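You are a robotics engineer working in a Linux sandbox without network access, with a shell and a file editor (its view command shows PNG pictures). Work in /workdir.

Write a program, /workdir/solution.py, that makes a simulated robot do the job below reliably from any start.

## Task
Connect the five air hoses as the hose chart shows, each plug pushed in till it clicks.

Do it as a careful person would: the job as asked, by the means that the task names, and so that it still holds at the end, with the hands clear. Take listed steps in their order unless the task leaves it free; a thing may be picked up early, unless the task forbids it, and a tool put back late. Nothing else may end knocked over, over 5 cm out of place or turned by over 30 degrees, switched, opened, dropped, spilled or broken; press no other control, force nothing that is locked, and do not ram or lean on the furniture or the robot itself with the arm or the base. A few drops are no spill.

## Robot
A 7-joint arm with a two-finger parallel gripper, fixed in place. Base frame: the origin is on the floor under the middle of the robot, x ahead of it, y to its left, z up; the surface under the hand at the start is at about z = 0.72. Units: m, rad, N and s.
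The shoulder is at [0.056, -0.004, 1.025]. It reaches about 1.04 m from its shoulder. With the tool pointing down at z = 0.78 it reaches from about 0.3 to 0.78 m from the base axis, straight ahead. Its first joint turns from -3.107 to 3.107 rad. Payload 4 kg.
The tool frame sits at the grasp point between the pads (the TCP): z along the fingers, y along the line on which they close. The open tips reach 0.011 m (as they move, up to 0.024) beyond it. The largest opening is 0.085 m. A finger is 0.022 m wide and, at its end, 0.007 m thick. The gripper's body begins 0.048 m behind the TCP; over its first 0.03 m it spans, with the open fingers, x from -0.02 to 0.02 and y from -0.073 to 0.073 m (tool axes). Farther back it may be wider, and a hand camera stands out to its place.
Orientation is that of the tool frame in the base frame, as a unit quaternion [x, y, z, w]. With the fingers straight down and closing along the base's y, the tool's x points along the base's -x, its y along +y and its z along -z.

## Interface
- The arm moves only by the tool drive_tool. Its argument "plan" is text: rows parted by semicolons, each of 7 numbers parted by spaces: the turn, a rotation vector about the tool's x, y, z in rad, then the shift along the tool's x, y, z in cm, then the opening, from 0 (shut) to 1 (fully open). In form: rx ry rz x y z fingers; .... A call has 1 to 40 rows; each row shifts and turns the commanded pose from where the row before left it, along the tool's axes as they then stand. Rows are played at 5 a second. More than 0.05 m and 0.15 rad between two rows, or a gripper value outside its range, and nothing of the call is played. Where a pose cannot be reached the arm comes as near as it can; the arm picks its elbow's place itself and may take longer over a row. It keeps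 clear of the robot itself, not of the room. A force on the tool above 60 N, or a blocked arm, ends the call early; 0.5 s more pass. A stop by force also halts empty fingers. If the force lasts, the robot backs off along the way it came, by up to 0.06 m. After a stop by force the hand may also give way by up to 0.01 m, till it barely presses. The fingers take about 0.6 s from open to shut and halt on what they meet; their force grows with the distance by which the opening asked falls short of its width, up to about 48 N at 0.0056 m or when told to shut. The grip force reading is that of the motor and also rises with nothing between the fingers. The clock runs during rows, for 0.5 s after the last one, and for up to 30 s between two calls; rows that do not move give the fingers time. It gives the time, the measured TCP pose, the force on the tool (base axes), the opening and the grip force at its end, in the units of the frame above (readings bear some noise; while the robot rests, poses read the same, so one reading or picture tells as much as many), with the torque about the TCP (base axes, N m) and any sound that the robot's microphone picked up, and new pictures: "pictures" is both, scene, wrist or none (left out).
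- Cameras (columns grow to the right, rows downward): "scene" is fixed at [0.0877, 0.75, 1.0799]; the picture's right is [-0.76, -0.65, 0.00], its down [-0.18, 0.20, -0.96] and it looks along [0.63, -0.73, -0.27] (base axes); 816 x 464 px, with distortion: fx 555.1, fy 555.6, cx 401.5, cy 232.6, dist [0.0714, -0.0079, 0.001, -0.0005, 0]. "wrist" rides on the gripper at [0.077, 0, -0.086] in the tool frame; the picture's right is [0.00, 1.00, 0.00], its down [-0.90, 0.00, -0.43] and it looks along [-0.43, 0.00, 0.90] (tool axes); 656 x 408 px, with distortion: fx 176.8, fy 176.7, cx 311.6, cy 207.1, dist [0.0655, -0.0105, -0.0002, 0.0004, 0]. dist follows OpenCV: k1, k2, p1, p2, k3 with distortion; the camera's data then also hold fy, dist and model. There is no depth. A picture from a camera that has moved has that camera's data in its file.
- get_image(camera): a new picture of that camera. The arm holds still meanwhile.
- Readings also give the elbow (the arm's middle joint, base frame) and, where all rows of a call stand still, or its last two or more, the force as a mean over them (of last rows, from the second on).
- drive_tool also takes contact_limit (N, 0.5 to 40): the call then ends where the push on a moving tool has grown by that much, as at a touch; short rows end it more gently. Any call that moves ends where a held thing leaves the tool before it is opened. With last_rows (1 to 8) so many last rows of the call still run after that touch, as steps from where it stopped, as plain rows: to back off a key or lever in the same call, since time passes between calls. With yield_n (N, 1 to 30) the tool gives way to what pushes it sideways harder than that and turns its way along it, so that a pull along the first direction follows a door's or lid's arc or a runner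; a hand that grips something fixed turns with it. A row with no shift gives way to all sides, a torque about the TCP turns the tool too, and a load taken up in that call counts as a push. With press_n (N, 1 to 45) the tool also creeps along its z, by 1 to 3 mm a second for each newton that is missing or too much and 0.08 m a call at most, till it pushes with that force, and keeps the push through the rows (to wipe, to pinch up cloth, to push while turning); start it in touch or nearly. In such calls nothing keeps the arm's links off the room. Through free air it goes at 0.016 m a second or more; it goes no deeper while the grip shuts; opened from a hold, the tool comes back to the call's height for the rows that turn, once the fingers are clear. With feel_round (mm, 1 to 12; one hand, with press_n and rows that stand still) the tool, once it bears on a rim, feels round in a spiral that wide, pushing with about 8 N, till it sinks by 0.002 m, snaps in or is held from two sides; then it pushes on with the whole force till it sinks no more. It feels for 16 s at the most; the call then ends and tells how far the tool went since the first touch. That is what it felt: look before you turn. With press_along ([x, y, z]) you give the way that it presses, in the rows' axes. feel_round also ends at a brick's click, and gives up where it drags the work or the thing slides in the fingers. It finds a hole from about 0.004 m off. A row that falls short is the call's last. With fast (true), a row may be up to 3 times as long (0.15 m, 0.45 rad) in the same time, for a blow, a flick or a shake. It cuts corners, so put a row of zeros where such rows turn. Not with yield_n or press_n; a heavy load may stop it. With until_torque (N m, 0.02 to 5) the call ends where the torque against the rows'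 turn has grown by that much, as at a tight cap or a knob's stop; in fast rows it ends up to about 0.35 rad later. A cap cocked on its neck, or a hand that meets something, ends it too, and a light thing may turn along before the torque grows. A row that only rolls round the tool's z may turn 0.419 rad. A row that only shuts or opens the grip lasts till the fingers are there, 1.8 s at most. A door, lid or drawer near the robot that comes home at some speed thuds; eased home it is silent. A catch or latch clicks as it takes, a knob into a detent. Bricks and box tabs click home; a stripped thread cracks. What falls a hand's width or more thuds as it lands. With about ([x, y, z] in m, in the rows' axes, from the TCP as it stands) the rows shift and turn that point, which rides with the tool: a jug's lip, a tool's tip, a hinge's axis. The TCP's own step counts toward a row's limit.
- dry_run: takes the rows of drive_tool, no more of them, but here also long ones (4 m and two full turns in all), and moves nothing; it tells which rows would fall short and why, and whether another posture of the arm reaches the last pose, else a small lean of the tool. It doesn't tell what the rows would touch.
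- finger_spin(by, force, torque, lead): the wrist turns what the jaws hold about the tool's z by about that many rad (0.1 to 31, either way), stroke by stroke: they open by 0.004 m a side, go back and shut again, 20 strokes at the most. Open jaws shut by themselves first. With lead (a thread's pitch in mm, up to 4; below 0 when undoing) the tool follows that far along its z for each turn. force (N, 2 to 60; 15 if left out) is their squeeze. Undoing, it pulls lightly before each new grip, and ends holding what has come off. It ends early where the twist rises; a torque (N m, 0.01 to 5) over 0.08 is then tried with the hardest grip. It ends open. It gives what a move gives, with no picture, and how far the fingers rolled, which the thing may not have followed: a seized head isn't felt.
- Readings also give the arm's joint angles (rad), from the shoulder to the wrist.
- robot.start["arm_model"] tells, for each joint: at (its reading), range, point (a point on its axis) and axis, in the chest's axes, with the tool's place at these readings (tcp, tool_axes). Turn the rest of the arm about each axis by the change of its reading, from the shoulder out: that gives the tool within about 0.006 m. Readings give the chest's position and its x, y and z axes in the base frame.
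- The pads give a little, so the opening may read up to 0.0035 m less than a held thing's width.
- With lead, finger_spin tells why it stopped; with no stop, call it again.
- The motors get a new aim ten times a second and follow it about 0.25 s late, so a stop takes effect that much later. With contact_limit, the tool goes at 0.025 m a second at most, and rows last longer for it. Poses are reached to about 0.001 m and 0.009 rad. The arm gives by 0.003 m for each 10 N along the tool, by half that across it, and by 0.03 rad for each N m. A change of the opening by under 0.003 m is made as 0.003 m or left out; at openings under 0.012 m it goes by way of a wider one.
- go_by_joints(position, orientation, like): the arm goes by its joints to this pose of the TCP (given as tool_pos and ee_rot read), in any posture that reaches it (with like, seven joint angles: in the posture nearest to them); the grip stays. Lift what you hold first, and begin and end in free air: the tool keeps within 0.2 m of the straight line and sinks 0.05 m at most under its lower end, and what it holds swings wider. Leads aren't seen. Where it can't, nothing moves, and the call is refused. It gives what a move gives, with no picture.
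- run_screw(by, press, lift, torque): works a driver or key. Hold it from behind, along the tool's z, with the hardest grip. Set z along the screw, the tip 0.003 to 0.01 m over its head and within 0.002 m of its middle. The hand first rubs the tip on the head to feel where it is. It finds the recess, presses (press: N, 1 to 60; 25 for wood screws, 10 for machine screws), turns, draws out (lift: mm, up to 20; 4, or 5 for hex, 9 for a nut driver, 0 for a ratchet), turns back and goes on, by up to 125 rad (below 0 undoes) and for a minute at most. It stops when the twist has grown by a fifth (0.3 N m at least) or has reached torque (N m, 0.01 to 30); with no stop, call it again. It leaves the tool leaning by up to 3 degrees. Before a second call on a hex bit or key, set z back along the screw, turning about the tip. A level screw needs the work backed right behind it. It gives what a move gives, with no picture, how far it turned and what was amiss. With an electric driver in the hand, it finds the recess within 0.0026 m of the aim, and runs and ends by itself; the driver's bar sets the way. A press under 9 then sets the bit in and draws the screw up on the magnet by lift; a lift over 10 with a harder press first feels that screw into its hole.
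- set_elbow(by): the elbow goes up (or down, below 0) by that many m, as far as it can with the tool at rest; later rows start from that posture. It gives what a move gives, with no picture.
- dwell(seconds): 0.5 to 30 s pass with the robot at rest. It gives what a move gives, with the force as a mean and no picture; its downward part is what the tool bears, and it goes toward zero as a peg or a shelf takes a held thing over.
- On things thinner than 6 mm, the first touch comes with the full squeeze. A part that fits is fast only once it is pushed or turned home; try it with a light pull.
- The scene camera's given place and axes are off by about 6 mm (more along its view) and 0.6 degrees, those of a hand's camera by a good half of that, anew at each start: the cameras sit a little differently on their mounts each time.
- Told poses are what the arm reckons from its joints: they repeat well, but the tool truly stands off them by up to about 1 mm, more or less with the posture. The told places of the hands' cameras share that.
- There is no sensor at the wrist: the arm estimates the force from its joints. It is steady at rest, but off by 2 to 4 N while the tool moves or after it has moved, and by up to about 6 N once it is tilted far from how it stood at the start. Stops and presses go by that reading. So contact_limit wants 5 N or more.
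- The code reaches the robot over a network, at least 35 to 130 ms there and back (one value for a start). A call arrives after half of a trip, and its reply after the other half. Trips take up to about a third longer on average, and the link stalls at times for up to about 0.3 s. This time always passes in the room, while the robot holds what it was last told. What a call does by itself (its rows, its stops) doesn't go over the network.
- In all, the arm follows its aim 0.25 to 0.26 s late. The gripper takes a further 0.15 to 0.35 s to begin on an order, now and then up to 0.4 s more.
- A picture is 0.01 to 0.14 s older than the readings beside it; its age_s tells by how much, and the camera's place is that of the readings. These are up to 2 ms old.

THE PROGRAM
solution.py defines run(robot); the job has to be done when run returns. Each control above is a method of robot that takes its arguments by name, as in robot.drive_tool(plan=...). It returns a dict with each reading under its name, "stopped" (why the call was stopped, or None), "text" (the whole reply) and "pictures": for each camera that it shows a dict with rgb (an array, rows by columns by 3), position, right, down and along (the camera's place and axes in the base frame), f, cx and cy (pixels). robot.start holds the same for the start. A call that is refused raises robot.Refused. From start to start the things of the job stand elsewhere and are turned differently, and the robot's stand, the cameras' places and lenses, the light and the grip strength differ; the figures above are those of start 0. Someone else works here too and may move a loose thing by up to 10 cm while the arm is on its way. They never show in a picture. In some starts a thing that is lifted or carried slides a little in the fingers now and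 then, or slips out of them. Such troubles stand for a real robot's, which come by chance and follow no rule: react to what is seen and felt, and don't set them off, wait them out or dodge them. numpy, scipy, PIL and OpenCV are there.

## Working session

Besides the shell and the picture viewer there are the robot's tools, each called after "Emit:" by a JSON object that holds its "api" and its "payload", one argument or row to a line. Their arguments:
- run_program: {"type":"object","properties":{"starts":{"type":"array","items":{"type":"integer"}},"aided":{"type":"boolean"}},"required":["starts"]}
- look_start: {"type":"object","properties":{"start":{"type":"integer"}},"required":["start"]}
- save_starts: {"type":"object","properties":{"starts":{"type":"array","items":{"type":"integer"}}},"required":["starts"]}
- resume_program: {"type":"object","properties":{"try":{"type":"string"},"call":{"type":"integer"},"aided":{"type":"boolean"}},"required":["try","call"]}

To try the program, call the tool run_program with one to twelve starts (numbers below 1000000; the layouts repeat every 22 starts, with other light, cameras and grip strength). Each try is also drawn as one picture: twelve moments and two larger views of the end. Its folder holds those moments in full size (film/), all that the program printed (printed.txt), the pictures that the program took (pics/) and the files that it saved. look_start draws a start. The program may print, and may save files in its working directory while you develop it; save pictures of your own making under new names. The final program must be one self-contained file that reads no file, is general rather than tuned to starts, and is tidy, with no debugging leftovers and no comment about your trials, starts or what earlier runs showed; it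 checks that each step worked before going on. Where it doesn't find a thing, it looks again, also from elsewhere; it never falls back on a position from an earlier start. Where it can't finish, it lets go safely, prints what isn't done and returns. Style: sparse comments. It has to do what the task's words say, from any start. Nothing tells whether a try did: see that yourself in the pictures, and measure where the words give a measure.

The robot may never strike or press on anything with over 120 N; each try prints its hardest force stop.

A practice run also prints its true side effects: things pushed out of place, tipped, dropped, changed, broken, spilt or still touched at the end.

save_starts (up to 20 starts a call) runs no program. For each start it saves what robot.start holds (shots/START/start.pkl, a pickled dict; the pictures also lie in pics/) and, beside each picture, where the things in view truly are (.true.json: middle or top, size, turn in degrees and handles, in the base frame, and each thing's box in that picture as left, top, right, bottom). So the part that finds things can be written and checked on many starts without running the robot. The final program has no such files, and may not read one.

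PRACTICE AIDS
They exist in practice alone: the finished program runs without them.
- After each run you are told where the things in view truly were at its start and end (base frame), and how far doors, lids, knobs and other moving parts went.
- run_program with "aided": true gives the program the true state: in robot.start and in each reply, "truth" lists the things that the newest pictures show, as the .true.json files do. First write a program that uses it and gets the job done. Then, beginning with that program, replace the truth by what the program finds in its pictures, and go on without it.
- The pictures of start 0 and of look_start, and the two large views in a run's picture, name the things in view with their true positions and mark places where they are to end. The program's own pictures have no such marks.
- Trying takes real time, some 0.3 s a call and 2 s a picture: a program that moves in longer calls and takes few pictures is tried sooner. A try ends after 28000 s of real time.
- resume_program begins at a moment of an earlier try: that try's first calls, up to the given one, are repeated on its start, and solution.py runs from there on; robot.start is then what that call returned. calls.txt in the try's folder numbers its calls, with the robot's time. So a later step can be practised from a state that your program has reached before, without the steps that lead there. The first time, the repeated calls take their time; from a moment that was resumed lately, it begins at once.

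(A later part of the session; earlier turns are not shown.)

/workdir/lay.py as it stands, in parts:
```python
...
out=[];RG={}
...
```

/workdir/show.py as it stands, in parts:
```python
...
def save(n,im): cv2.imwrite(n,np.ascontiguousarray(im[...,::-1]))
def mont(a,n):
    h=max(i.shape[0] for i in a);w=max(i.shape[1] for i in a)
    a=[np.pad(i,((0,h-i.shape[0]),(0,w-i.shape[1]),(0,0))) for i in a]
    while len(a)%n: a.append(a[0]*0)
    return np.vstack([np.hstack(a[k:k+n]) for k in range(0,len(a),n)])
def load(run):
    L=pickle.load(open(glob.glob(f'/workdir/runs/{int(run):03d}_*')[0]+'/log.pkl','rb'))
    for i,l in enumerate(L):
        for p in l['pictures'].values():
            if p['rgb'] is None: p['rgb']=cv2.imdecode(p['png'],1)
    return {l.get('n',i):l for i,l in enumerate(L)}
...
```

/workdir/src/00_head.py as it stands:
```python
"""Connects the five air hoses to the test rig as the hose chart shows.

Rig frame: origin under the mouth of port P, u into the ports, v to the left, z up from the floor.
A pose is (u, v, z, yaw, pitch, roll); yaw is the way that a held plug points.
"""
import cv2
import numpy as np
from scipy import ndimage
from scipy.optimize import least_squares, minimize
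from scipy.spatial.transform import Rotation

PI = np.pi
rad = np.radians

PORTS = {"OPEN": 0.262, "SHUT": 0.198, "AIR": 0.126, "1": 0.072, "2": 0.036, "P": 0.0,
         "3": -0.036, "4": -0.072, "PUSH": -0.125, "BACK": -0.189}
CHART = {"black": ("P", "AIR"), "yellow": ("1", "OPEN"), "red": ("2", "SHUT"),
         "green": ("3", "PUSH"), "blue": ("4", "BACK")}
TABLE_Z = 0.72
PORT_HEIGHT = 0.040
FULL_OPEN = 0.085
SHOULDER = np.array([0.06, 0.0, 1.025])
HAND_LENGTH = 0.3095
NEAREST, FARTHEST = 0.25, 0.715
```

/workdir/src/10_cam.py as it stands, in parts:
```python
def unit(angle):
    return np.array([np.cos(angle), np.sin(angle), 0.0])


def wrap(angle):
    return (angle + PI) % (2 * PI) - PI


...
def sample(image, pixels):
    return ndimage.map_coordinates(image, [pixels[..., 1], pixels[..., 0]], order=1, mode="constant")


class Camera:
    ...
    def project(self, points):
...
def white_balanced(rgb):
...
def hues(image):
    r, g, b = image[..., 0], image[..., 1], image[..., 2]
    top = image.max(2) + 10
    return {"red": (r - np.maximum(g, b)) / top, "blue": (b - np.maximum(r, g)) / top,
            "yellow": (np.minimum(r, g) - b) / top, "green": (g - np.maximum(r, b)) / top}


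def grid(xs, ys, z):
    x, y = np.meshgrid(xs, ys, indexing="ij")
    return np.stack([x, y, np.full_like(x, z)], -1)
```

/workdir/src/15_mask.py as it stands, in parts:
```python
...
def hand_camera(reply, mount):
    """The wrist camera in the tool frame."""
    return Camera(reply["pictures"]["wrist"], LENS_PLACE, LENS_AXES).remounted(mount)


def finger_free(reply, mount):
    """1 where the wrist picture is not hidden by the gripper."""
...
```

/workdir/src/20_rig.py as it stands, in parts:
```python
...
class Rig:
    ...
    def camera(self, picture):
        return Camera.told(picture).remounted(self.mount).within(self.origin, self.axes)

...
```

View /workdir/v/a.png

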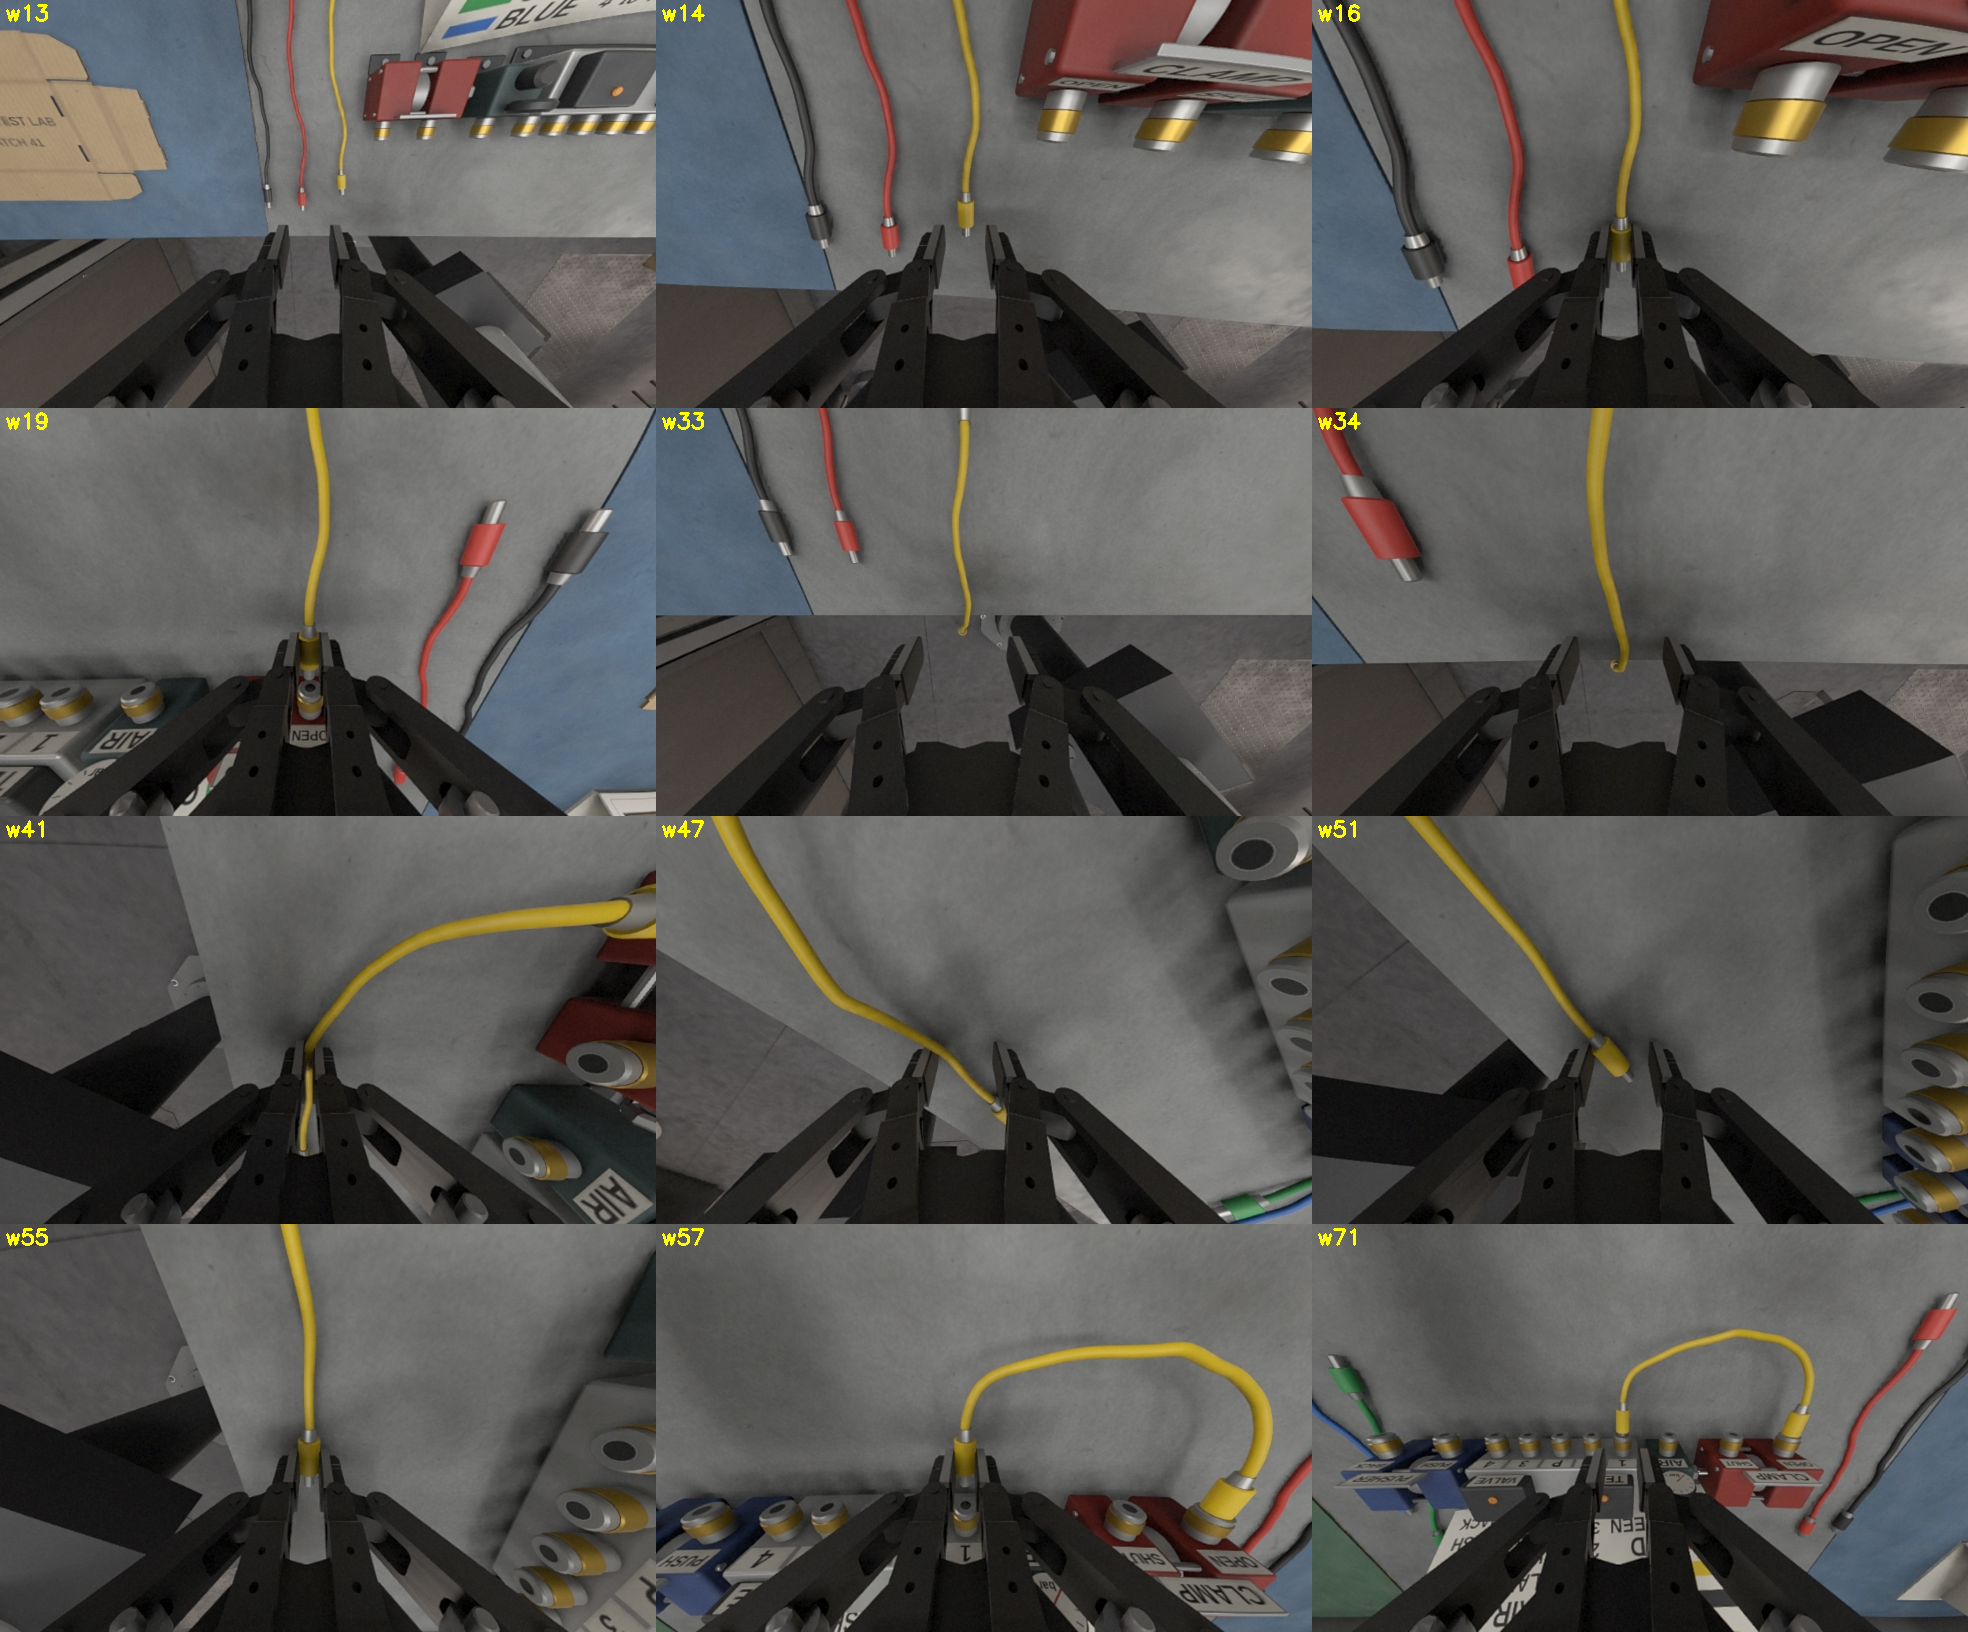

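```bash
cd /workdir; cat > z2.py <<'EOF'
import sys
from show import *
L=load(sys.argv[1]); out=[]
for s in sys.argv[2:]:
    im=L[int(s)]['pictures']['wrist']['rgb'][195:305,282:342]
    im=cv2.resize(im,None,fx=4,fy=4,interpolation=cv2.INTER_CUBIC)
    im=(255*(im/255)**0.7).astype(np.uint8)
    cv2.putText(im,s,(5,20),0,0.7,(255,255,0),2);out.append(im)
save('v/a.png',mont(out,6))
EOF
python3 z2.py 8 16 17 19 55 57 29 76 77 79 115 117 128; cat lay.py; python3 - <<'EOF'
import json,glob
d=json.load(open(glob.glob('/workdir/shots/0/pics/*wrist*.true.json')[0]))
for t in (d if isinstance(d,list) else d['things'])[:40]:
    if 'black' in t['name'] or 'hose' not in t['name']: print(t)
EOF
```

```text
from coarse import *
out=[];RG={}
for i in range(22):
    d=pickle.load(open(f'shots/{i}/start.pkl','rb'));p=d['pictures']['wrist']
    s,O,yaw=find_rig(p);yaw=np.radians(45*round(np.degrees(yaw)/45));RG[i]=(O,yaw)
    u=np.array([np.cos(yaw),np.sin(yaw)]);v=np.array([-u[1],u[0]])
    us=np.arange(0.32,-0.36,-0.003);vs=np.arange(0.6,-0.55,-0.003)
    U,V=np.meshgrid(us,vs,indexing='ij');XY=O+U[...,None]*u+V[...,None]*v
    uv=proj(p,np.c_[XY.reshape(-1,2),np.full(U.size,0.72)]).astype(np.float32).reshape(*U.shape,2)
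    im=cv2.remap(p['rgb'],uv[...,0],uv[...,1],cv2.INTER_LINEAR)
    im=np.clip(im*(120/np.median(im[100:160,150:250])),0,255).astype(np.uint8)
    prof=im[:,150:260].mean((1,2));k=np.argmin(np.diff(prof)[140:])+140
    T={}
    for c in ('scene','wrist'):
        for t in json.load(open(f'shots/{i}/pics/000_{c}.true.json'))['things']: T[(t['name'],tuple(t['centre']))]=t
    txt=''
    for (n,c),t in sorted(T.items()):
        if 'plug' not in n: continue
        a,b=(np.array(c[:2])-O)@u,(np.array(c[:2])-O)@v
        h=np.radians(t['yaw']-90)-yaw
        col=dict(black=(0,0,0),red=(255,0,0),yellow=(255,255,0),green=(0,255,0),blue=(0,120,255))[n.split()[0]]
        q=np.array([(0.6-b)/0.003,(0.32-a)/0.003]);e=np.array([-np.sin(h),-np.cos(h)])*8
        cv2.line(im,tuple((q-e).astype(int)),tuple((q+e).astype(int)),col,3);cv2.circle(im,tuple((q+e).astype(int)),2,(255,255,255),-1)
        if a<0.06: txt+=' %s %.2f %.2f %d r%.2f|'%(n[:3],a,b,(np.degrees(h))%360,np.hypot(*c[:2]))
    print(i,'edge %.3f'%us[k],'base uv %.2f %.2f'%(-O@u,-O@v),txt)
    cv2.putText(im,str(i),(5,20),0,0.7,(255,255,0),2);out.append(im)
pickle.dump(RG,open('v/RG.pkl','wb'))
save('v/a.png',mont(out,4))
{'name': 'black air hose', 'centre': [0.699, 0.413, 0.724], 'corners': [[0.814, 0.408, 0.727], [0.584, 0.42, 0.727], [0.584, 0.42, 0.727], [0.814, 0.408, 0.727]], 'top_z': 0.727, 'box': [425, 204, 459, 271]}
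{'name': 'black hose plug', 'centre': [0.561, 0.422, 0.727], 'size': [0.015, 0.015, 0.047], 'yaw': -93.0, 'tilt': 90, 'foot_top_z': [0.72, 0.735], 'box': [454, 187, 466, 205]}
{'name': 'black hose plug', 'centre': [0.837, 0.407, 0.727], 'size': [0.015, 0.015, 0.047], 'yaw': 87.0, 'tilt': 90, 'foot_top_z': [0.72, 0.735], 'box': [424, 269, 430, 277]}
```

View /workdir/v/a.png

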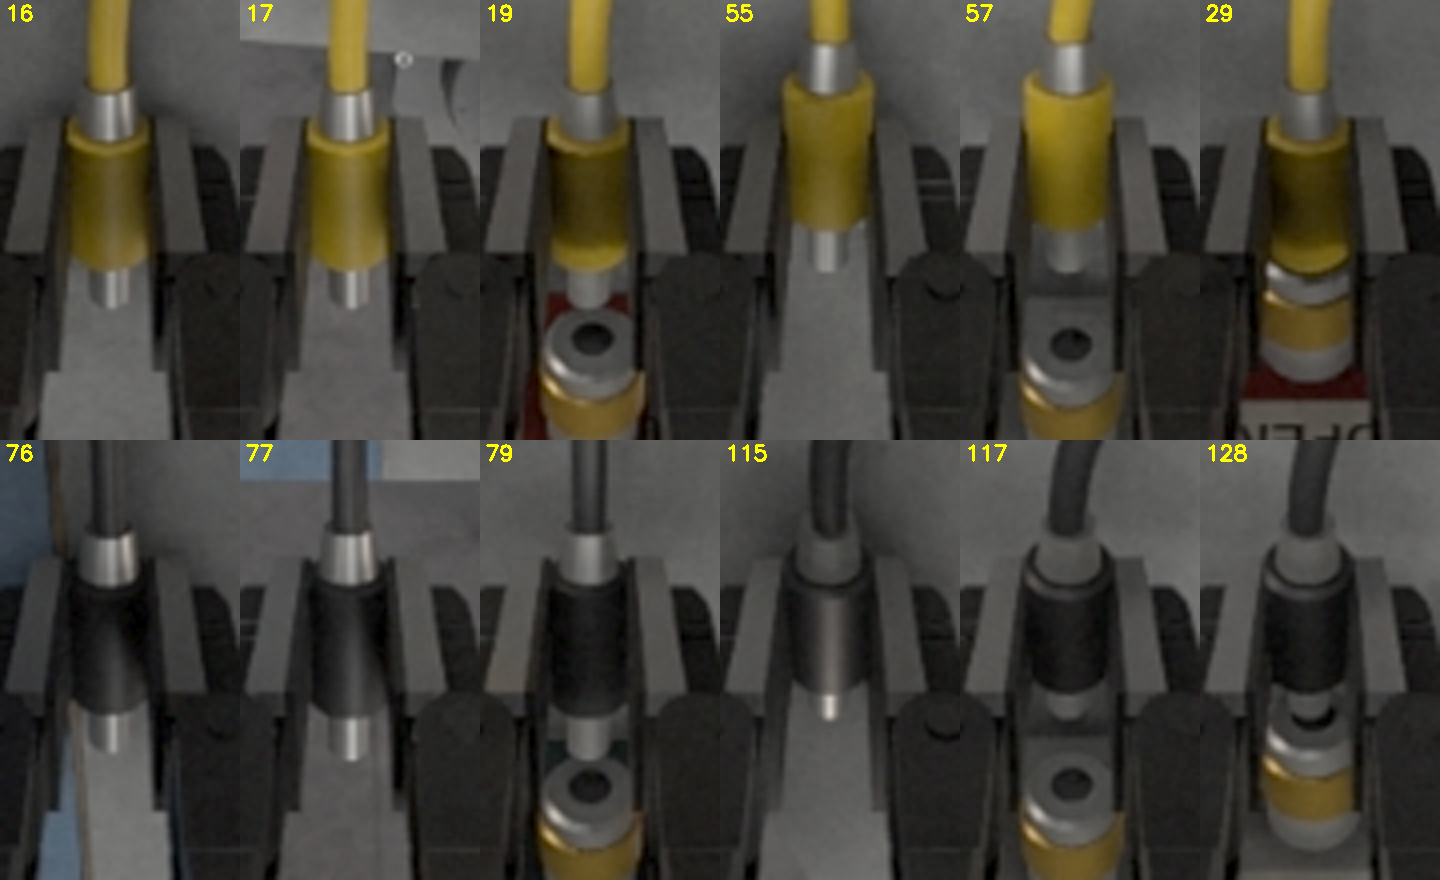

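```bash
cd /workdir; python3 lay.py
```

```text
0 edge -0.199 base uv -0.64 0.01  bla -0.08 0.43 177 r0.70| blu -0.15 -0.37 205 r0.62| gre -0.03 -0.24 164 r0.66| red -0.14 0.36 182 r0.61| yel -0.07 0.27 191 r0.63|
1 edge -0.199 base uv -0.53 0.06  bla -0.14 0.42 181 r0.54| blu -0.10 -0.31 347 r0.57| gre -0.03 -0.35 183 r0.65| red -0.08 0.47 272 r0.61| red -0.12 0.18 63 r0.43| yel -0.10 0.32 166 r0.51|
2 edge -0.199 base uv -0.59 -0.04  bla -0.15 0.41 180 r0.64| blu -0.15 -0.28 179 r0.50| gre -0.03 -0.34 194 r0.64| red -0.05 0.35 162 r0.67| yel -0.15 0.25 191 r0.53|
3 edge -0.199 base uv -0.59 0.00  bla -0.02 0.39 162 r0.68| blu -0.07 -0.29 170 r0.59| gre 0.01 -0.35 196 r0.69| red -0.10 0.35 195 r0.60| yel -0.04 0.30 195 r0.63|
4 edge -0.196 base uv -0.48 0.01  bla -0.13 0.42 183 r0.55| blu -0.14 -0.29 186 r0.45| gre -0.05 -0.24 179 r0.50| red 0.01 0.35 167 r0.60| yel -0.12 0.32 172 r0.48|
5 edge -0.202 base uv -0.49 0.16  bla -0.07 0.41 179 r0.49| blu -0.03 -0.31 188 r0.65| gre -0.09 -0.37 185 r0.66| red -0.10 0.25 32 r0.40| yel -0.14 0.32 172 r0.39|
6 edge -0.193 base uv -0.43 0.15  bla -0.03 0.45 149 r0.51| blu -0.09 -0.26 169 r0.54| gre -0.10 -0.34 202 r0.59| red -0.13 0.38 189 r0.38| yel -0.13 0.30 185 r0.34|
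7 edge -0.208 base uv -0.54 -0.04  bla -0.08 0.41 179 r0.65| blu -0.08 -0.27 347 r0.52| gre -0.05 -0.31 188 r0.56| red -0.09 0.37 167 r0.61| yel -0.13 0.31 176 r0.53|
8 edge -0.199 base uv -0.59 -0.05  bla -0.02 0.44 162 r0.75| blu -0.11 -0.27 176 r0.53| gre -0.02 -0.24 185 r0.61| red -0.10 0.37 164 r0.64| yel -0.12 0.32 178 r0.60|
9 edge -0.202 base uv -0.54 0.10  bla -0.16 0.43 179 r0.50| blu -0.09 -0.19 163 r0.53| gre -0.00 -0.36 194 r0.71| red -0.12 0.38 170 r0.50| yel -0.15 0.31 173 r0.44|
10 edge -0.151 base uv -0.43 0.11  bla -0.14 0.44 178 r0.44| blu -0.12 -0.28 181 r0.50| gre -0.06 -0.35 180 r0.59| red 0.00 0.36 343 r0.50| yel -0.02 0.30 200 r0.46|
11 edge -0.199 base uv -0.54 0.10  bla -0.11 0.35 196 r0.49| blu -0.06 -0.25 164 r0.60| gre -0.15 -0.36 176 r0.60| red -0.06 0.45 336 r0.59| yel -0.14 0.32 173 r0.45|
12 edge -0.196 base uv -0.48 0.11  bla -0.02 0.43 168 r0.56| blu -0.13 -0.33 197 r0.56| gre -0.04 -0.21 152 r0.55| red -0.13 0.41 173 r0.47| yel -0.12 0.33 183 r0.42|
13 edge -0.196 base uv -0.48 0.16  bla -0.01 0.45 153 r0.55| blu -0.02 -0.28 179 r0.64| gre -0.06 -0.33 180 r0.64| red -0.08 0.36 191 r0.45| yel 0.02 0.31 173 r0.52|
14 edge -0.196 base uv -0.53 -0.04  bla -0.10 0.44 178 r0.65| blu -0.14 -0.30 185 r0.47| gre -0.06 -0.23 176 r0.51| red -0.11 0.38 181 r0.60| yel -0.07 0.30 186 r0.57|
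15 edge -0.199 base uv -0.59 0.01  bla -0.13 0.41 183 r0.61| blu -0.15 -0.30 183 r0.54| gre -0.10 -0.34 176 r0.60| red -0.07 0.37 176 r0.63| yel -0.15 0.31 177 r0.54|
16 edge -0.196 base uv -0.49 0.06  bla -0.15 0.42 183 r0.49| blu -0.12 -0.26 172 r0.48| gre -0.05 -0.32 170 r0.58| red -0.07 0.39 180 r0.53| yel -0.03 0.32 174 r0.53|
17 edge -0.196 base uv -0.48 0.06  bla -0.04 0.34 169 r0.53| blu -0.14 -0.29 183 r0.49| gre -0.01 -0.21 335 r0.54| red -0.14 0.40 175 r0.49| yel -0.13 0.35 174 r0.46|
18 edge -0.193 base uv -0.49 0.01  bla -0.02 0.44 182 r0.63| blu -0.04 -0.23 163 r0.51| gre -0.12 -0.35 188 r0.52| red -0.14 0.32 193 r0.46| yel -0.06 0.36 171 r0.55|
19 edge -0.202 base uv -0.63 0.17  bla -0.09 0.44 176 r0.60| blu -0.14 -0.16 163 r0.59| gre -0.12 -0.32 182 r0.71| red 0.00 0.35 181 r0.66| yel -0.09 0.31 182 r0.56|
20 edge -0.196 base uv -0.44 0.01  bla -0.07 0.44 175 r0.56| blu -0.14 -0.20 197 r0.37| gre -0.09 -0.33 180 r0.49| red -0.07 0.38 178 r0.53| yel -0.09 0.32 167 r0.47|
21 edge -0.199 base uv -0.58 -0.04  bla -0.00 0.45 145 r0.76| blu -0.14 -0.17 165 r0.46| gre -0.12 -0.36 177 r0.56| red -0.14 0.28 181 r0.55| yel -0.08 0.32 202 r0.62|
```

View /workdir/v/a.png

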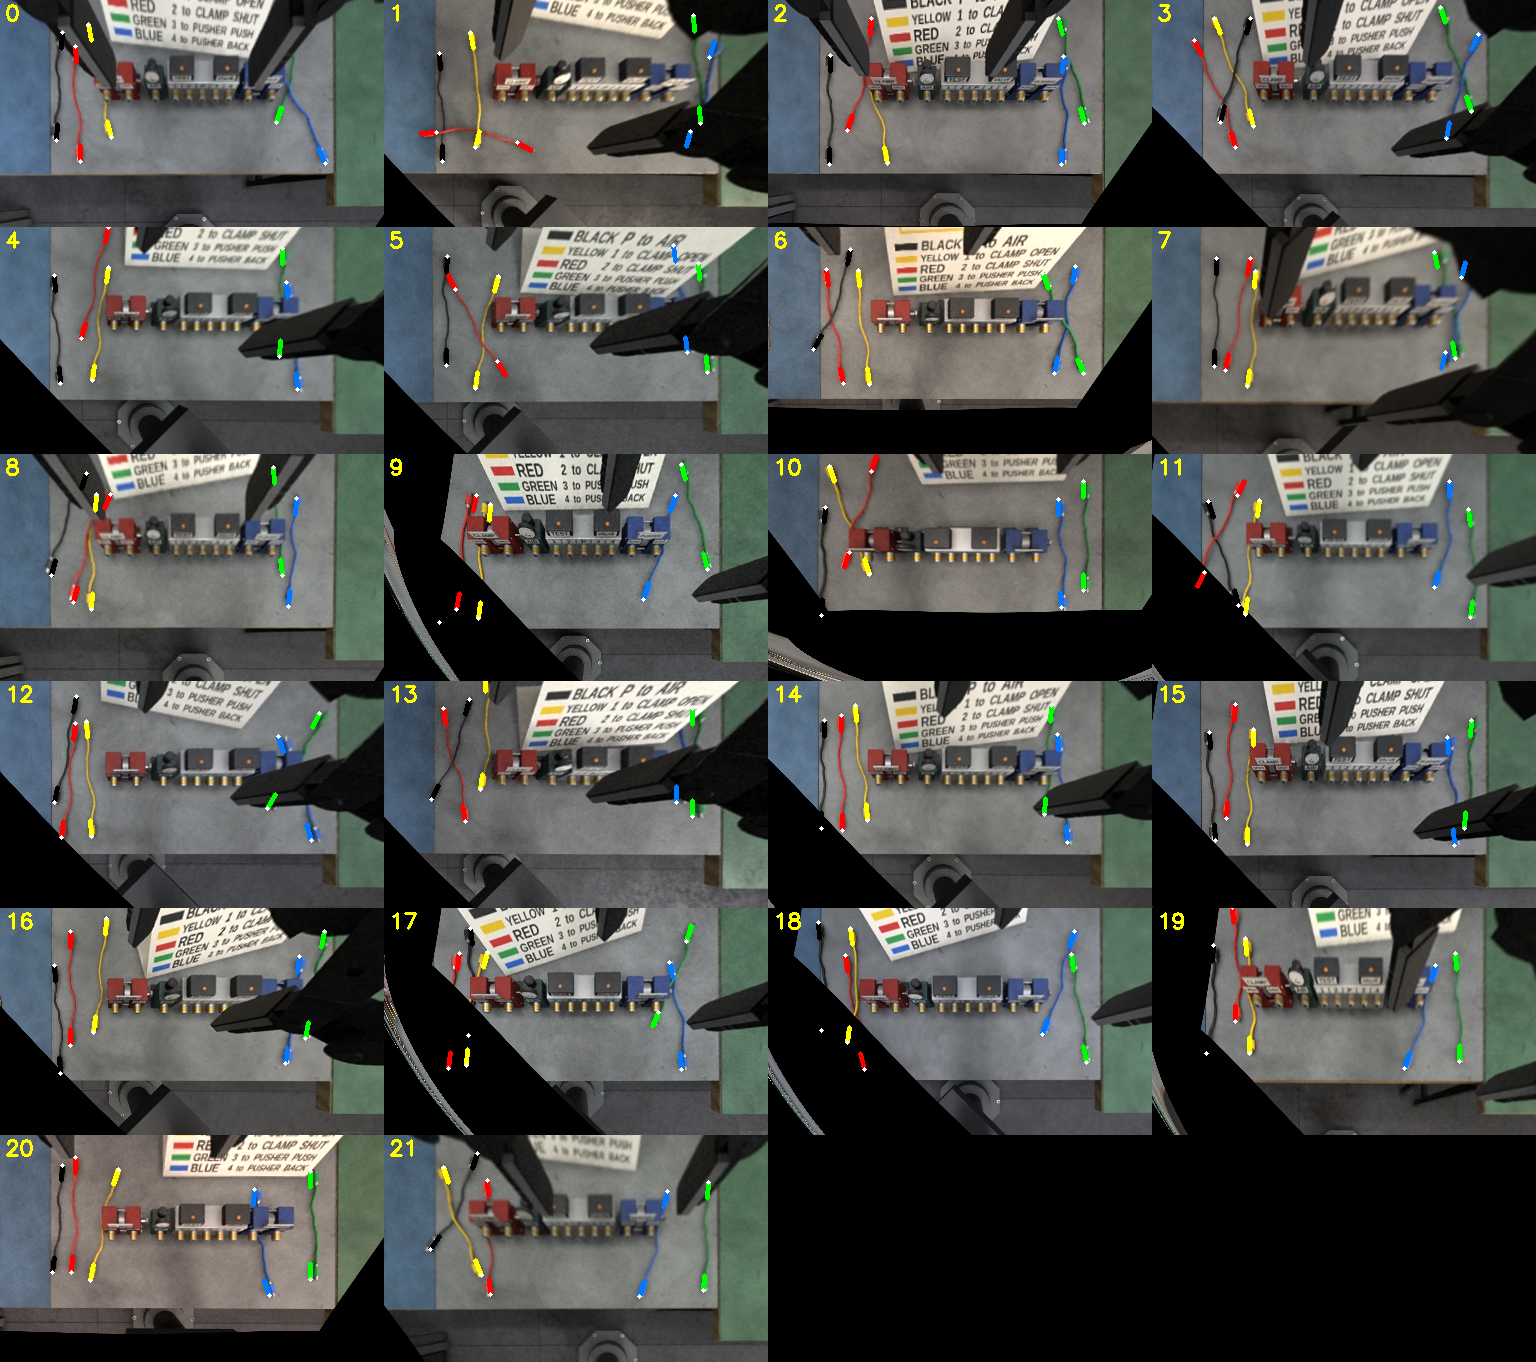

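```bash
cd /workdir; sed -i 's/"OPEN": 0.262/"OPEN": 0.258/' src/00_head.py
cat > src/30_plug.py <<'EOF'


# A plug's parts along its axis, from its middle: (from, to, radius, radius).
HOSE_END, FERRULE = (-0.040, -0.0235, 0.003, 0.003), (-0.0235, -0.0165, 0.004, 0.0055)
BODY, STEM = (-0.0165, 0.0095, 0.0075, 0.0075), (0.0095, 0.0235, 0.0037, 0.0037)
PLUG_RADIUS, PLUG_TIP = BODY[2], STEM[1]


def pointing(yaw, pitch=0.0):
    return np.stack(np.broadcast_arrays(np.cos(yaw) * np.cos(pitch), np.sin(yaw) * np.cos(pitch), np.sin(pitch)), -1)


def stain(image, colour):
    """How much each pixel looks like that hose; a plug stands out from a table by about 1."""
    hue = hues(image)
    if colour != "black":
        return np.clip(hue[colour] / HUE_STRENGTH[colour], 0, 1.2)
    return -np.log(image.max(2) + 4) / 0.8 - 2 * np.clip(np.max(list(hue.values()), axis=0) - 0.1, 0, 1)


HUE_STRENGTH = {"red": 0.5, "yellow": 0.6, "green": 0.33, "blue": 0.4}


class View:
    """A wrist picture with its camera in the rig frame."""

    def __init__(self, reply, rig):
        self.rig = rig
        self.camera = rig.camera(reply["pictures"]["wrist"])
        self.in_hand = hand_camera(reply, rig.mount)
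        self.free = finger_free(reply, rig.mount)
        self.image = white_balanced(self.camera.picture["rgb"])
        self.stains = {colour: stain(self.image, colour) for colour in CHART}

    def shows(self, points):
        """Whether neither the gripper nor the rig hides the points."""
        ray = self.camera.position - points
        clear = sample(self.free, self.camera.project(points)) > 0.99
        for height in (0.012, 0.035, 0.06, 0.085):
            above = points + ray * (np.maximum(self.rig.table + height - points[..., 2:], 0) / ray[..., 2:])
            clear &= ~((above[..., 0] > (-0.002 if height == 0.035 else 0.018)) & (above[..., 0] < 0.092)
                       & (above[..., 1] > -0.208) & (above[..., 1] < 0.282))
        return clear

    def plug_scores(self, colour, centres, yaws):
        """How well plugs lying at these places and headings match the picture."""
        axis = pointing(yaws)
        across = np.cross(axis, centres - self.camera.position)
        across /= np.linalg.norm(across, axis=-1, keepdims=True)

        def mean(lengths, widths):
            s, w = (a.ravel()[:, None, None] / 1000 for a in np.meshgrid(lengths, widths))
            pixels = self.camera.project(centres + s * axis + w * across)
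            seen = sample(self.free, pixels) > 0.99
            value = (sample(self.stains[colour], pixels) * seen).sum(0) / np.maximum(seen.sum(0), 1)
            return np.where(seen.mean(0) > 0.4, value, np.nan)

        along = (-12, -6, 0, 6)
        body = np.minimum.reduce([mean(along, [-4.5]), mean(along, [4.5]), mean([-12], [-4, 4]), mean([6], [-4, 4])])
        body = 0.5 * (body + mean(along, (-4, 0, 4)))
        beside = np.sort([mean(along, [11]), mean(along, [-11]), mean((19, 25), (-5, 0, 5))], axis=0)
        beside = np.fmax(0.5 * (beside[0] + beside[1]), beside[2] - 0.35)
        tail = (-29, -33, -37)
        hose = mean(tail, [0]) - 0.5 * (mean(tail, [-7]) + mean(tail, [7]))
        neck = mean([-22], (-5, 0, 5))
        score = 0.6 * (body - beside) + 0.25 * np.nan_to_num(hose) + 0.15 * np.nan_to_num(body - neck)
        return np.nan_to_num(score, nan=-1)

    def plugs(self, colour, around, reach):
        """The plugs of that colour that lie near a place, best first, as (centre, yaw, score)."""
        steps = np.arange(-reach, reach, 0.002)
        cells = grid(around[0] + steps, around[1] + steps, self.rig.table + PLUG_RADIUS)
        flat, seen = sample(self.stains[colour], self.camera.project(cells)), self.shows(cells)
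        seen &= cells[..., 0] > EDGE - 0.004
        flat = np.where(seen, flat, np.median(flat[seen]) if seen.any() else 0)
        blob = ndimage.gaussian_filter(flat, 2) - ndimage.gaussian_filter(flat, 6)
        peaks = np.argwhere((blob == ndimage.maximum_filter(blob, 9)) & (blob > 0.12) & seen)
        found = []
        for i, j in sorted(peaks, key=lambda p: -blob[tuple(p)])[:14]:
            centre, yaw = cells[i, j], 0.0
            for shifts, turns in ((np.arange(-3, 4) * 0.003, np.arange(24) * rad(15)),
                                  (np.arange(-2, 3) * 0.0012, np.arange(-2, 3) * rad(5))):
                du, dv, turn = (a.ravel() for a in np.meshgrid(shifts, shifts, turns))
                centres = centre + np.c_[du, dv, 0 * du]
                scores = self.plug_scores(colour, centres, yaw + turn)
                k = scores.argmax()
                centre, yaw = centres[k], yaw + turn[k]
            found.append((centre, wrap(yaw), scores[k]))
        kept = []
        for plug in sorted(found, key=lambda p: -p[2]):
            if plug[2] > 0.1 and all(np.linalg.norm(plug[0] - other[0]) > 0.025 for other in kept):
                kept.append(plug)
        return kept


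def draw_plug(camera, centre, axis, window, fine=4):
    """The share of each pixel of the window that the hose's end, ferrule, body and stem cover."""
    left, top, width, height = window
    across = np.cross(axis, centre - camera.position)
    across /= np.linalg.norm(across)
    angles = np.linspace(0, 2 * PI, 24, endpoint=False)[:, None]
    ring = np.cos(angles) * across + np.sin(angles) * np.cross(axis, across)
    level = (camera.position - centre) @ axis
    parts = list(enumerate((HOSE_END, FERRULE, BODY, STEM)))
    canvas = np.zeros((height * fine, width * fine, 4), np.uint8)
    for k, (s0, s1, r0, r1) in sorted(parts, key=lambda p: -max(p[1][0] - level, level - p[1][1])):
        pixels = camera.project(centre + np.r_[s0 * axis + r0 * ring, s1 * axis + r1 * ring])
        corners = np.round(((pixels - [left, top] + 0.5) * fine - 0.5) * 16).astype(np.int32)
        cv2.fillConvexPoly(canvas, cv2.convexHull(corners), (255 * np.eye(4)[k]).tolist(), cv2.LINE_8, 4)
    return cv2.GaussianBlur(cv2.resize(canvas, (width, height), interpolation=cv2.INTER_AREA) / 255, (0, 0), 0.7)
EOF
cat > dev.py <<'EOF'
import glob,pickle,json,sys
exec(''.join(open(f).read() for f in sorted(glob.glob('/workdir/src/[0-4]*.py'))))
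from show import load,mont,save
def rig_of(e):
    r=Rig(0,0,0); r.__dict__.update(e['rig']); return r
def truth_plugs(e,rig):
    T=e.get('truth') or []
    loc=lambda c:(np.array(c)-rig.origin)@rig.axes
    out=[]
    for t in T:
        if t['name'].endswith('hose plug'):
            col=t['name'].split()[0]
            ends=[loc(c) for q in T if q['name']==col+' air hose' for c in q['corners']]
            c=loc(t['centre']);h=rad(t['yaw']-90)-rig.yaw
            if ends:
                en=min(ends,key=lambda q:np.linalg.norm(q-c))
                if (c-en)@unit(h)<0:h+=PI
            out.append((col,c,wrap(h),t['tilt']))
    return out
EOF
cat >> src/00_head.py <<'EOF'
EDGE = -0.193
EOF
cat > t1.py <<'EOF'
from dev import *
import time
L=load(8)
for n in (13,14,33,34,49,51,73,74,109,111,133,134):
    e=L[n];rig=rig_of(e);V=View(e,rig);T=truth_plugs(e,rig)
    for col in ('black','red','yellow'):
        t=time.time()
        P=V.plugs(col,V.camera.position,0.25)
        s=''
        for c,y,sc in P[:3]:
            d=[(np.linalg.norm(c-q[1]),q) for q in T if q[0]==col]
            if d and min(d,key=lambda a:a[0])[0]<0.02:
                q=min(d,key=lambda a:a[0])[1]; s+=' OK %.2f (%.1f %.1f %.0f)'%(sc,*(1000*(c-q[1]))[:2],np.degrees(wrap(y-q[2])))
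            else: s+=' x %.2f [%.3f %.3f]'%(sc,*c[:2])
        print(n,col,s,'%.1fs'%(time.time()-t))
EOF
python3 t1.py
```

```text
13 black  x 0.83 [-0.197 0.225] OK 0.59 (0.7 -0.4 -3) x 0.58 [0.101 0.440] 0.2s
13 red  OK 1.04 (-0.9 1.3 -1) x 0.56 [-0.059 0.376] x 0.53 [0.008 0.370] 0.1s
13 yellow  OK 0.77 (-1.2 0.7 -1) x 0.44 [0.088 0.330] x 0.43 [0.001 0.304] 0.1s
14 black  OK 0.84 (-3.8 -1.4 -3) x 0.79 [-0.095 0.362] x 0.73 [-0.066 0.436] 0.2s
14 red  OK 1.15 (-0.8 -1.2 4) x 0.55 [-0.013 0.366] x 0.52 [0.047 0.377] 0.1s
14 yellow  OK 0.84 (-3.3 0.7 -1) x 0.40 [0.025 0.309] x 0.39 [-0.034 0.308] 0.1s
33 black  x 0.89 [-0.055 0.434] OK 0.76 (1.0 -3.6 2) x 0.76 [-0.076 0.367] 0.2s
33 red  OK 1.17 (-0.8 1.5 -6) x 0.53 [-0.060 0.373] x 0.20 [-0.199 0.257] 0.1s
33 yellow  x 0.49 [-0.199 0.257] x 0.49 [-0.037 0.259] x 0.48 [-0.122 0.266] 0.1s
34 black  x 1.12 [-0.073 0.361] x 0.80 [-0.077 0.257] x 0.76 [-0.128 0.368] 0.2s
34 red  OK 1.15 (-1.8 0.8 -6) x 0.46 [-0.074 0.380] x 0.22 [-0.073 0.269] 0.1s
34 yellow  x 0.52 [-0.073 0.269] x 0.49 [-0.181 0.255] x 0.48 [-0.123 0.268] 0.1s
49 black  x 1.10 [-0.194 0.109] x 0.90 [-0.126 0.191] x 0.73 [-0.126 0.057] 0.2s
49 red  x 0.34 [-0.142 0.046] x 0.20 [-0.140 0.206] x 0.17 [-0.134 0.120] 0.1s
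49 yellow  OK 0.86 (-0.1 -3.2 -1) x 0.56 [-0.140 0.206] x 0.46 [-0.134 0.118] 0.1s
51 black  x 1.35 [-0.202 0.089] x 0.98 [-0.129 0.164] x 0.85 [-0.121 0.054] 0.2s
51 red  x 0.35 [-0.137 0.049] x 0.16 [-0.139 0.182] x 0.15 [-0.138 0.095] 0.1s
51 yellow  OK 0.93 (-0.2 -2.5 2) x 0.46 [-0.140 0.183] x 0.40 [-0.136 0.147] 0.1s
73 black  x 0.81 [-0.196 0.227] x 0.61 [0.101 0.440] OK 0.57 (1.1 0.1 -3) 0.1s
73 red  OK 1.04 (-2.0 1.2 -1) x 0.59 [-0.063 0.376] x 0.53 [0.009 0.370] 0.1s
73 yellow  x 0.73 [-0.018 0.247] x 0.49 [-0.083 0.236] x 0.46 [-0.114 0.165] 0.1s
74 black  x 1.32 [-0.195 0.240] x 1.02 [-0.093 0.175] x 0.82 [-0.099 0.388] 0.2s
74 red  OK 1.14 (-2.1 -0.5 -1) x 0.57 [0.024 0.375] x 0.49 [-0.058 0.374] 0.1s
74 yellow  x 0.56 [-0.106 0.180] x 0.54 [-0.015 0.219] x 0.53 [-0.089 0.203] 0.1s
109 black  x 1.01 [-0.138 0.108] x 0.86 [-0.152 -0.042] x 0.65 [-0.039 -0.209] 0.2s
109 red  0.0s
109 yellow  0.0s
111 black  x 1.20 [-0.199 -0.012] x 0.84 [-0.154 0.089] x 0.73 [-0.153 -0.022] 0.1s
111 red  0.0s
111 yellow  0.0s
133 black  x 0.92 [-0.016 0.097] x 0.84 [-0.196 0.225] x 0.80 [-0.185 0.111] 0.1s
133 red  OK 1.04 (-0.7 0.8 -1) x 0.57 [-0.064 0.377] x 0.54 [0.011 0.370] 0.1s
133 yellow  x 0.72 [-0.017 0.247] x 0.47 [-0.085 0.236] x 0.44 [-0.110 0.135] 0.1s
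134 black  x 0.89 [-0.187 0.137] x 0.77 [-0.105 0.361] x 0.69 [0.002 0.194] 0.1s
134 red  OK 1.16 (-2.0 1.4 -1) x 0.59 [0.030 0.272] x 0.57 [0.024 0.374] 0.1s
134 yellow  x 0.84 [-0.010 0.225] x 0.58 [-0.121 0.122] x 0.51 [-0.079 0.224] 0.1s
```

```bash
cd /workdir; python3 - <<'EOF'
import pickle,json,numpy as np
for i in list(range(24))+[44,45]:
    d=pickle.load(open(f'shots/{i}/start.pkl','rb'))
    T=json.load(open(f'shots/{i}/pics/000_scene.true.json'))['things']
    z=[t['foot_top_z'][0] for t in T if 'plug' in t['name']]
    p=d['pictures']['wrist'];s=d['pictures']['scene']
    print(i,d['chest position'],np.round(d['tool_pos'],2),min(z),max(z),p['rgb'].shape,round(p['f']),int(np.median(p['rgb'])),np.round(s['position'],2),np.round(d['joint angles'],1))
print(d['arm_model'])
print(sorted(set(t['name'] for t in T)))
EOF
```

```text
0 [-0.0, -0.0, 1.0248] [0.46 0.04 1.08] 0.718 0.72 (408, 656, 3) 177 55 [0.09 0.75 1.08] [-0.7  0.7 -1.6  1.5  0.7  1.7  2.3]
1 [-0.0001, 0.0, 1.0248] [0.13 0.43 1.04] 0.716 0.72 (408, 656, 3) 177 56 [ 0.41 -0.54  1.11] [ 1.4  0.3 -0.   1.5  0.   1.3  1.7]
2 [0.0001, 0.0001, 1.0248] [0.47 0.17 1.03] 0.72 0.72 (408, 656, 3) 177 77 [ 0.15 -0.08  2.09] [-0.2  0.5 -0.9  1.5  0.4  1.4  2.4]
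3 [0.0002, 0.0001, 1.0247] [0.22 0.4  1.01] 0.717 0.72 (408, 656, 3) 177 64 [-0.5   0.61  1.14] [ 1.2  0.3 -0.   1.6  0.   1.2  1.9]
4 [-0.0, 0.0, 1.0251] [0.16 0.43 1.07] 0.72 0.72 (408, 656, 3) 177 52 [ 0.47 -0.23  1.56] [ 1.4  0.3  0.   1.4 -0.   1.4  1.8]
5 [-0.0, 0.0001, 1.0247] [0.21 0.4  1.06] 0.717 0.72 (408, 656, 3) 177 70 [ 0.29 -0.08  1.77] [ 1.2  0.3 -0.   1.5  0.   1.4  1.9]
6 [-0.0, 0.0001, 1.0248] [0.46 0.03 1.06] 0.717 0.72 (408, 656, 3) 177 71 [-0.23 -0.83  1.7 ] [-0.8  0.7 -1.7  1.5  0.7  1.7  2.3]
7 [-0.0003, 0.0001, 1.0248] [-0.03  0.43  1.08] 0.72 0.72 (408, 656, 3) 177 63 [0.25 0.08 1.79] [ 1.6  0.3 -0.2  1.4  0.1  1.4  1.3]
8 [-0.0001, 0.0, 1.0248] [0.45 0.11 1.11] 0.717 0.72 (408, 656, 3) 177 65 [0.19 0.9  1.08] [-0.5  0.4 -1.2  1.4  0.4  1.6  2.5]
9 [-0.0, -0.0, 1.0247] [0.42 0.18 1.  ] 0.72 0.72 (408, 656, 3) 177 60 [ 0.68 -0.53  1.17] [-0.   0.3 -0.6  1.7  0.2  1.2  2.5]
10 [0.0001, -0.0, 1.0248] [ 0.51 -0.19  1.01] 0.717 0.72 (408, 656, 3) 177 79 [ 0.12 -0.89  1.16] [ 0.   0.5  0.7  1.4 -0.3  1.4 -2.5]
11 [0.0001, 0.0, 1.0247] [0.39 0.24 1.11] 0.718 0.72 (408, 656, 3) 177 53 [-0.28  0.35  1.55] [ 0.5  0.2 -0.1  1.4  0.   1.5  2.5]
12 [-0.0001, 0.0, 1.0248] [0.26 0.38 1.04] 0.717 0.72 (408, 656, 3) 177 74 [-0.34  0.79  1.24] [ 1.1  0.3 -0.   1.5  0.   1.3  2.1]
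13 [0.0001, 0.0001, 1.0247] [0.22 0.41 1.05] 0.717 0.72 (408, 656, 3) 177 71 [-0.27  0.31  1.53] [ 1.2  0.3 -0.   1.5  0.   1.4  1.9]
14 [0.0, -0.0, 1.0247] [0.23 0.43 1.06] 0.72 0.72 (408, 656, 3) 177 62 [-0.36  0.45  1.53] [ 1.2  0.4  0.   1.4 -0.   1.4  2. ]
15 [-0.0001, 0.0001, 1.0248] [0.25 0.37 1.03] 0.72 0.72 (408, 656, 3) 177 66 [0.13 0.2  1.76] [ 1.1  0.3 -0.   1.6  0.   1.3  2. ]
16 [0.0002, 0.0001, 1.0248] [0.21 0.43 1.02] 0.72 0.72 (408, 656, 3) 177 66 [0.24 0.05 1.8 ] [ 1.2  0.4 -0.   1.5  0.   1.3  1.9]
17 [0.0, 0.0001, 1.0248] [0.39 0.24 1.01] 0.717 0.72 (408, 656, 3) 177 79 [ 0.99 -0.37  1.07] [ 0.3  0.3 -0.4  1.6  0.1  1.2  2.4]
18 [-0.0002, 0.0, 1.0248] [0.36 0.25 1.08] 0.717 0.72 (408, 656, 3) 177 73 [0.08 0.06 2.17] [ 0.5  0.2 -0.2  1.5  0.1  1.4  2.4]
19 [-0.0001, -0.0001, 1.0248] [0.45 0.08 1.05] 0.72 0.72 (408, 656, 3) 177 64 [ 1.15 -0.29  1.1 ] [-0.6  0.4 -1.1  1.6  0.4  1.4  2.5]
20 [0.0, -0.0001, 1.0249] [0.43 0.17 1.09] 0.72 0.72 (408, 656, 3) 177 72 [ 0.21 -0.24  1.76] [ 0.   0.3 -0.5  1.5  0.1  1.5  2.6]
21 [0.0, 0.0001, 1.0249] [ 0.46 -0.05  1.06] 0.717 0.72 (408, 656, 3) 177 84 [0.32 0.95 1.09] [ 0.8  0.6  1.6  1.6 -0.6  1.6 -2.4]
22 [0.0001, 0.0002, 1.0248] [0.46 0.01 1.05] 0.718 0.72 (408, 656, 3) 177 60 [0.39 0.26 1.78] [-0.8  0.8 -1.7  1.5  0.8  1.7  2.3]
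23 [0.0001, 0.0, 1.0248] [0.42 0.16 1.  ] 0.716 0.72 (408, 656, 3) 177 71 [-0.38  0.61  1.92] [-0.2  0.3 -0.8  1.7  0.3  1.2  2.5]
44 [-0.0001, 0.0001, 1.0247] [0.49 0.07 1.02] 0.718 0.72 (408, 656, 3) 177 66 [0.33 0.94 1.76] [-0.4  0.5 -0.9  1.5  0.4  1.3  2.6]
45 [0.0001, -0.0001, 1.0249] [0.03 0.46 1.03] 0.716 0.72 (408, 656, 3) 177 64 [ 0.48 -0.53  1.14] [ 1.6  0.4 -0.   1.4  0.   1.3  1.5]
{'at': [1.61199, 0.37647, -0.02618, 1.43937, 0.00995, 1.32523, 1.50465], 'range': [[-3.05433, 3.05433], [-2.19911, 2.19911], [-3.05433, 3.05433], [0.03491, 2.53073], [-3.05433, 3.05433], [-2.04204, 2.04204], [-3.05433, 3.05433]], 'point': [[0.06, 0.0, -0.1284], [0.0654, 0.0002, 0.0], [0.0686, 0.0778, 0.1956], [0.059, 0.1546, 0.3913], [0.0389, 0.356, 0.3408], [0.0318, 0.4585, 0.3151], [0.0316, 0.4585, 0.1477]], 'axis': [[0.0, 0.0, 1.0], [-0.9992, -0.0412, 0.0], [0.0151, -0.3674, -0.93], [-0.9978, -0.0655, 0.0096], [0.0659, -0.9679, 0.2426], [-0.9977, -0.0679, 0.0001], [0.0001, -0.0005, 1.0]], 'slides': [False, False, False, False, False, False, False], 'tcp': [0.0316, 0.4586, 0.0056], 'tool_axes': [[-1.0, -0.0018, 0.0001], [-0.0018, 1.0, 0.0005], [-0.0001, 0.0005, -1.0]]}
['black air hose', 'black hose plug', 'blue air hose', 'blue hose plug', 'green air hose', 'green hose plug', 'red air hose', 'red hose plug', 'yellow air hose', 'yellow hose plug']
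```

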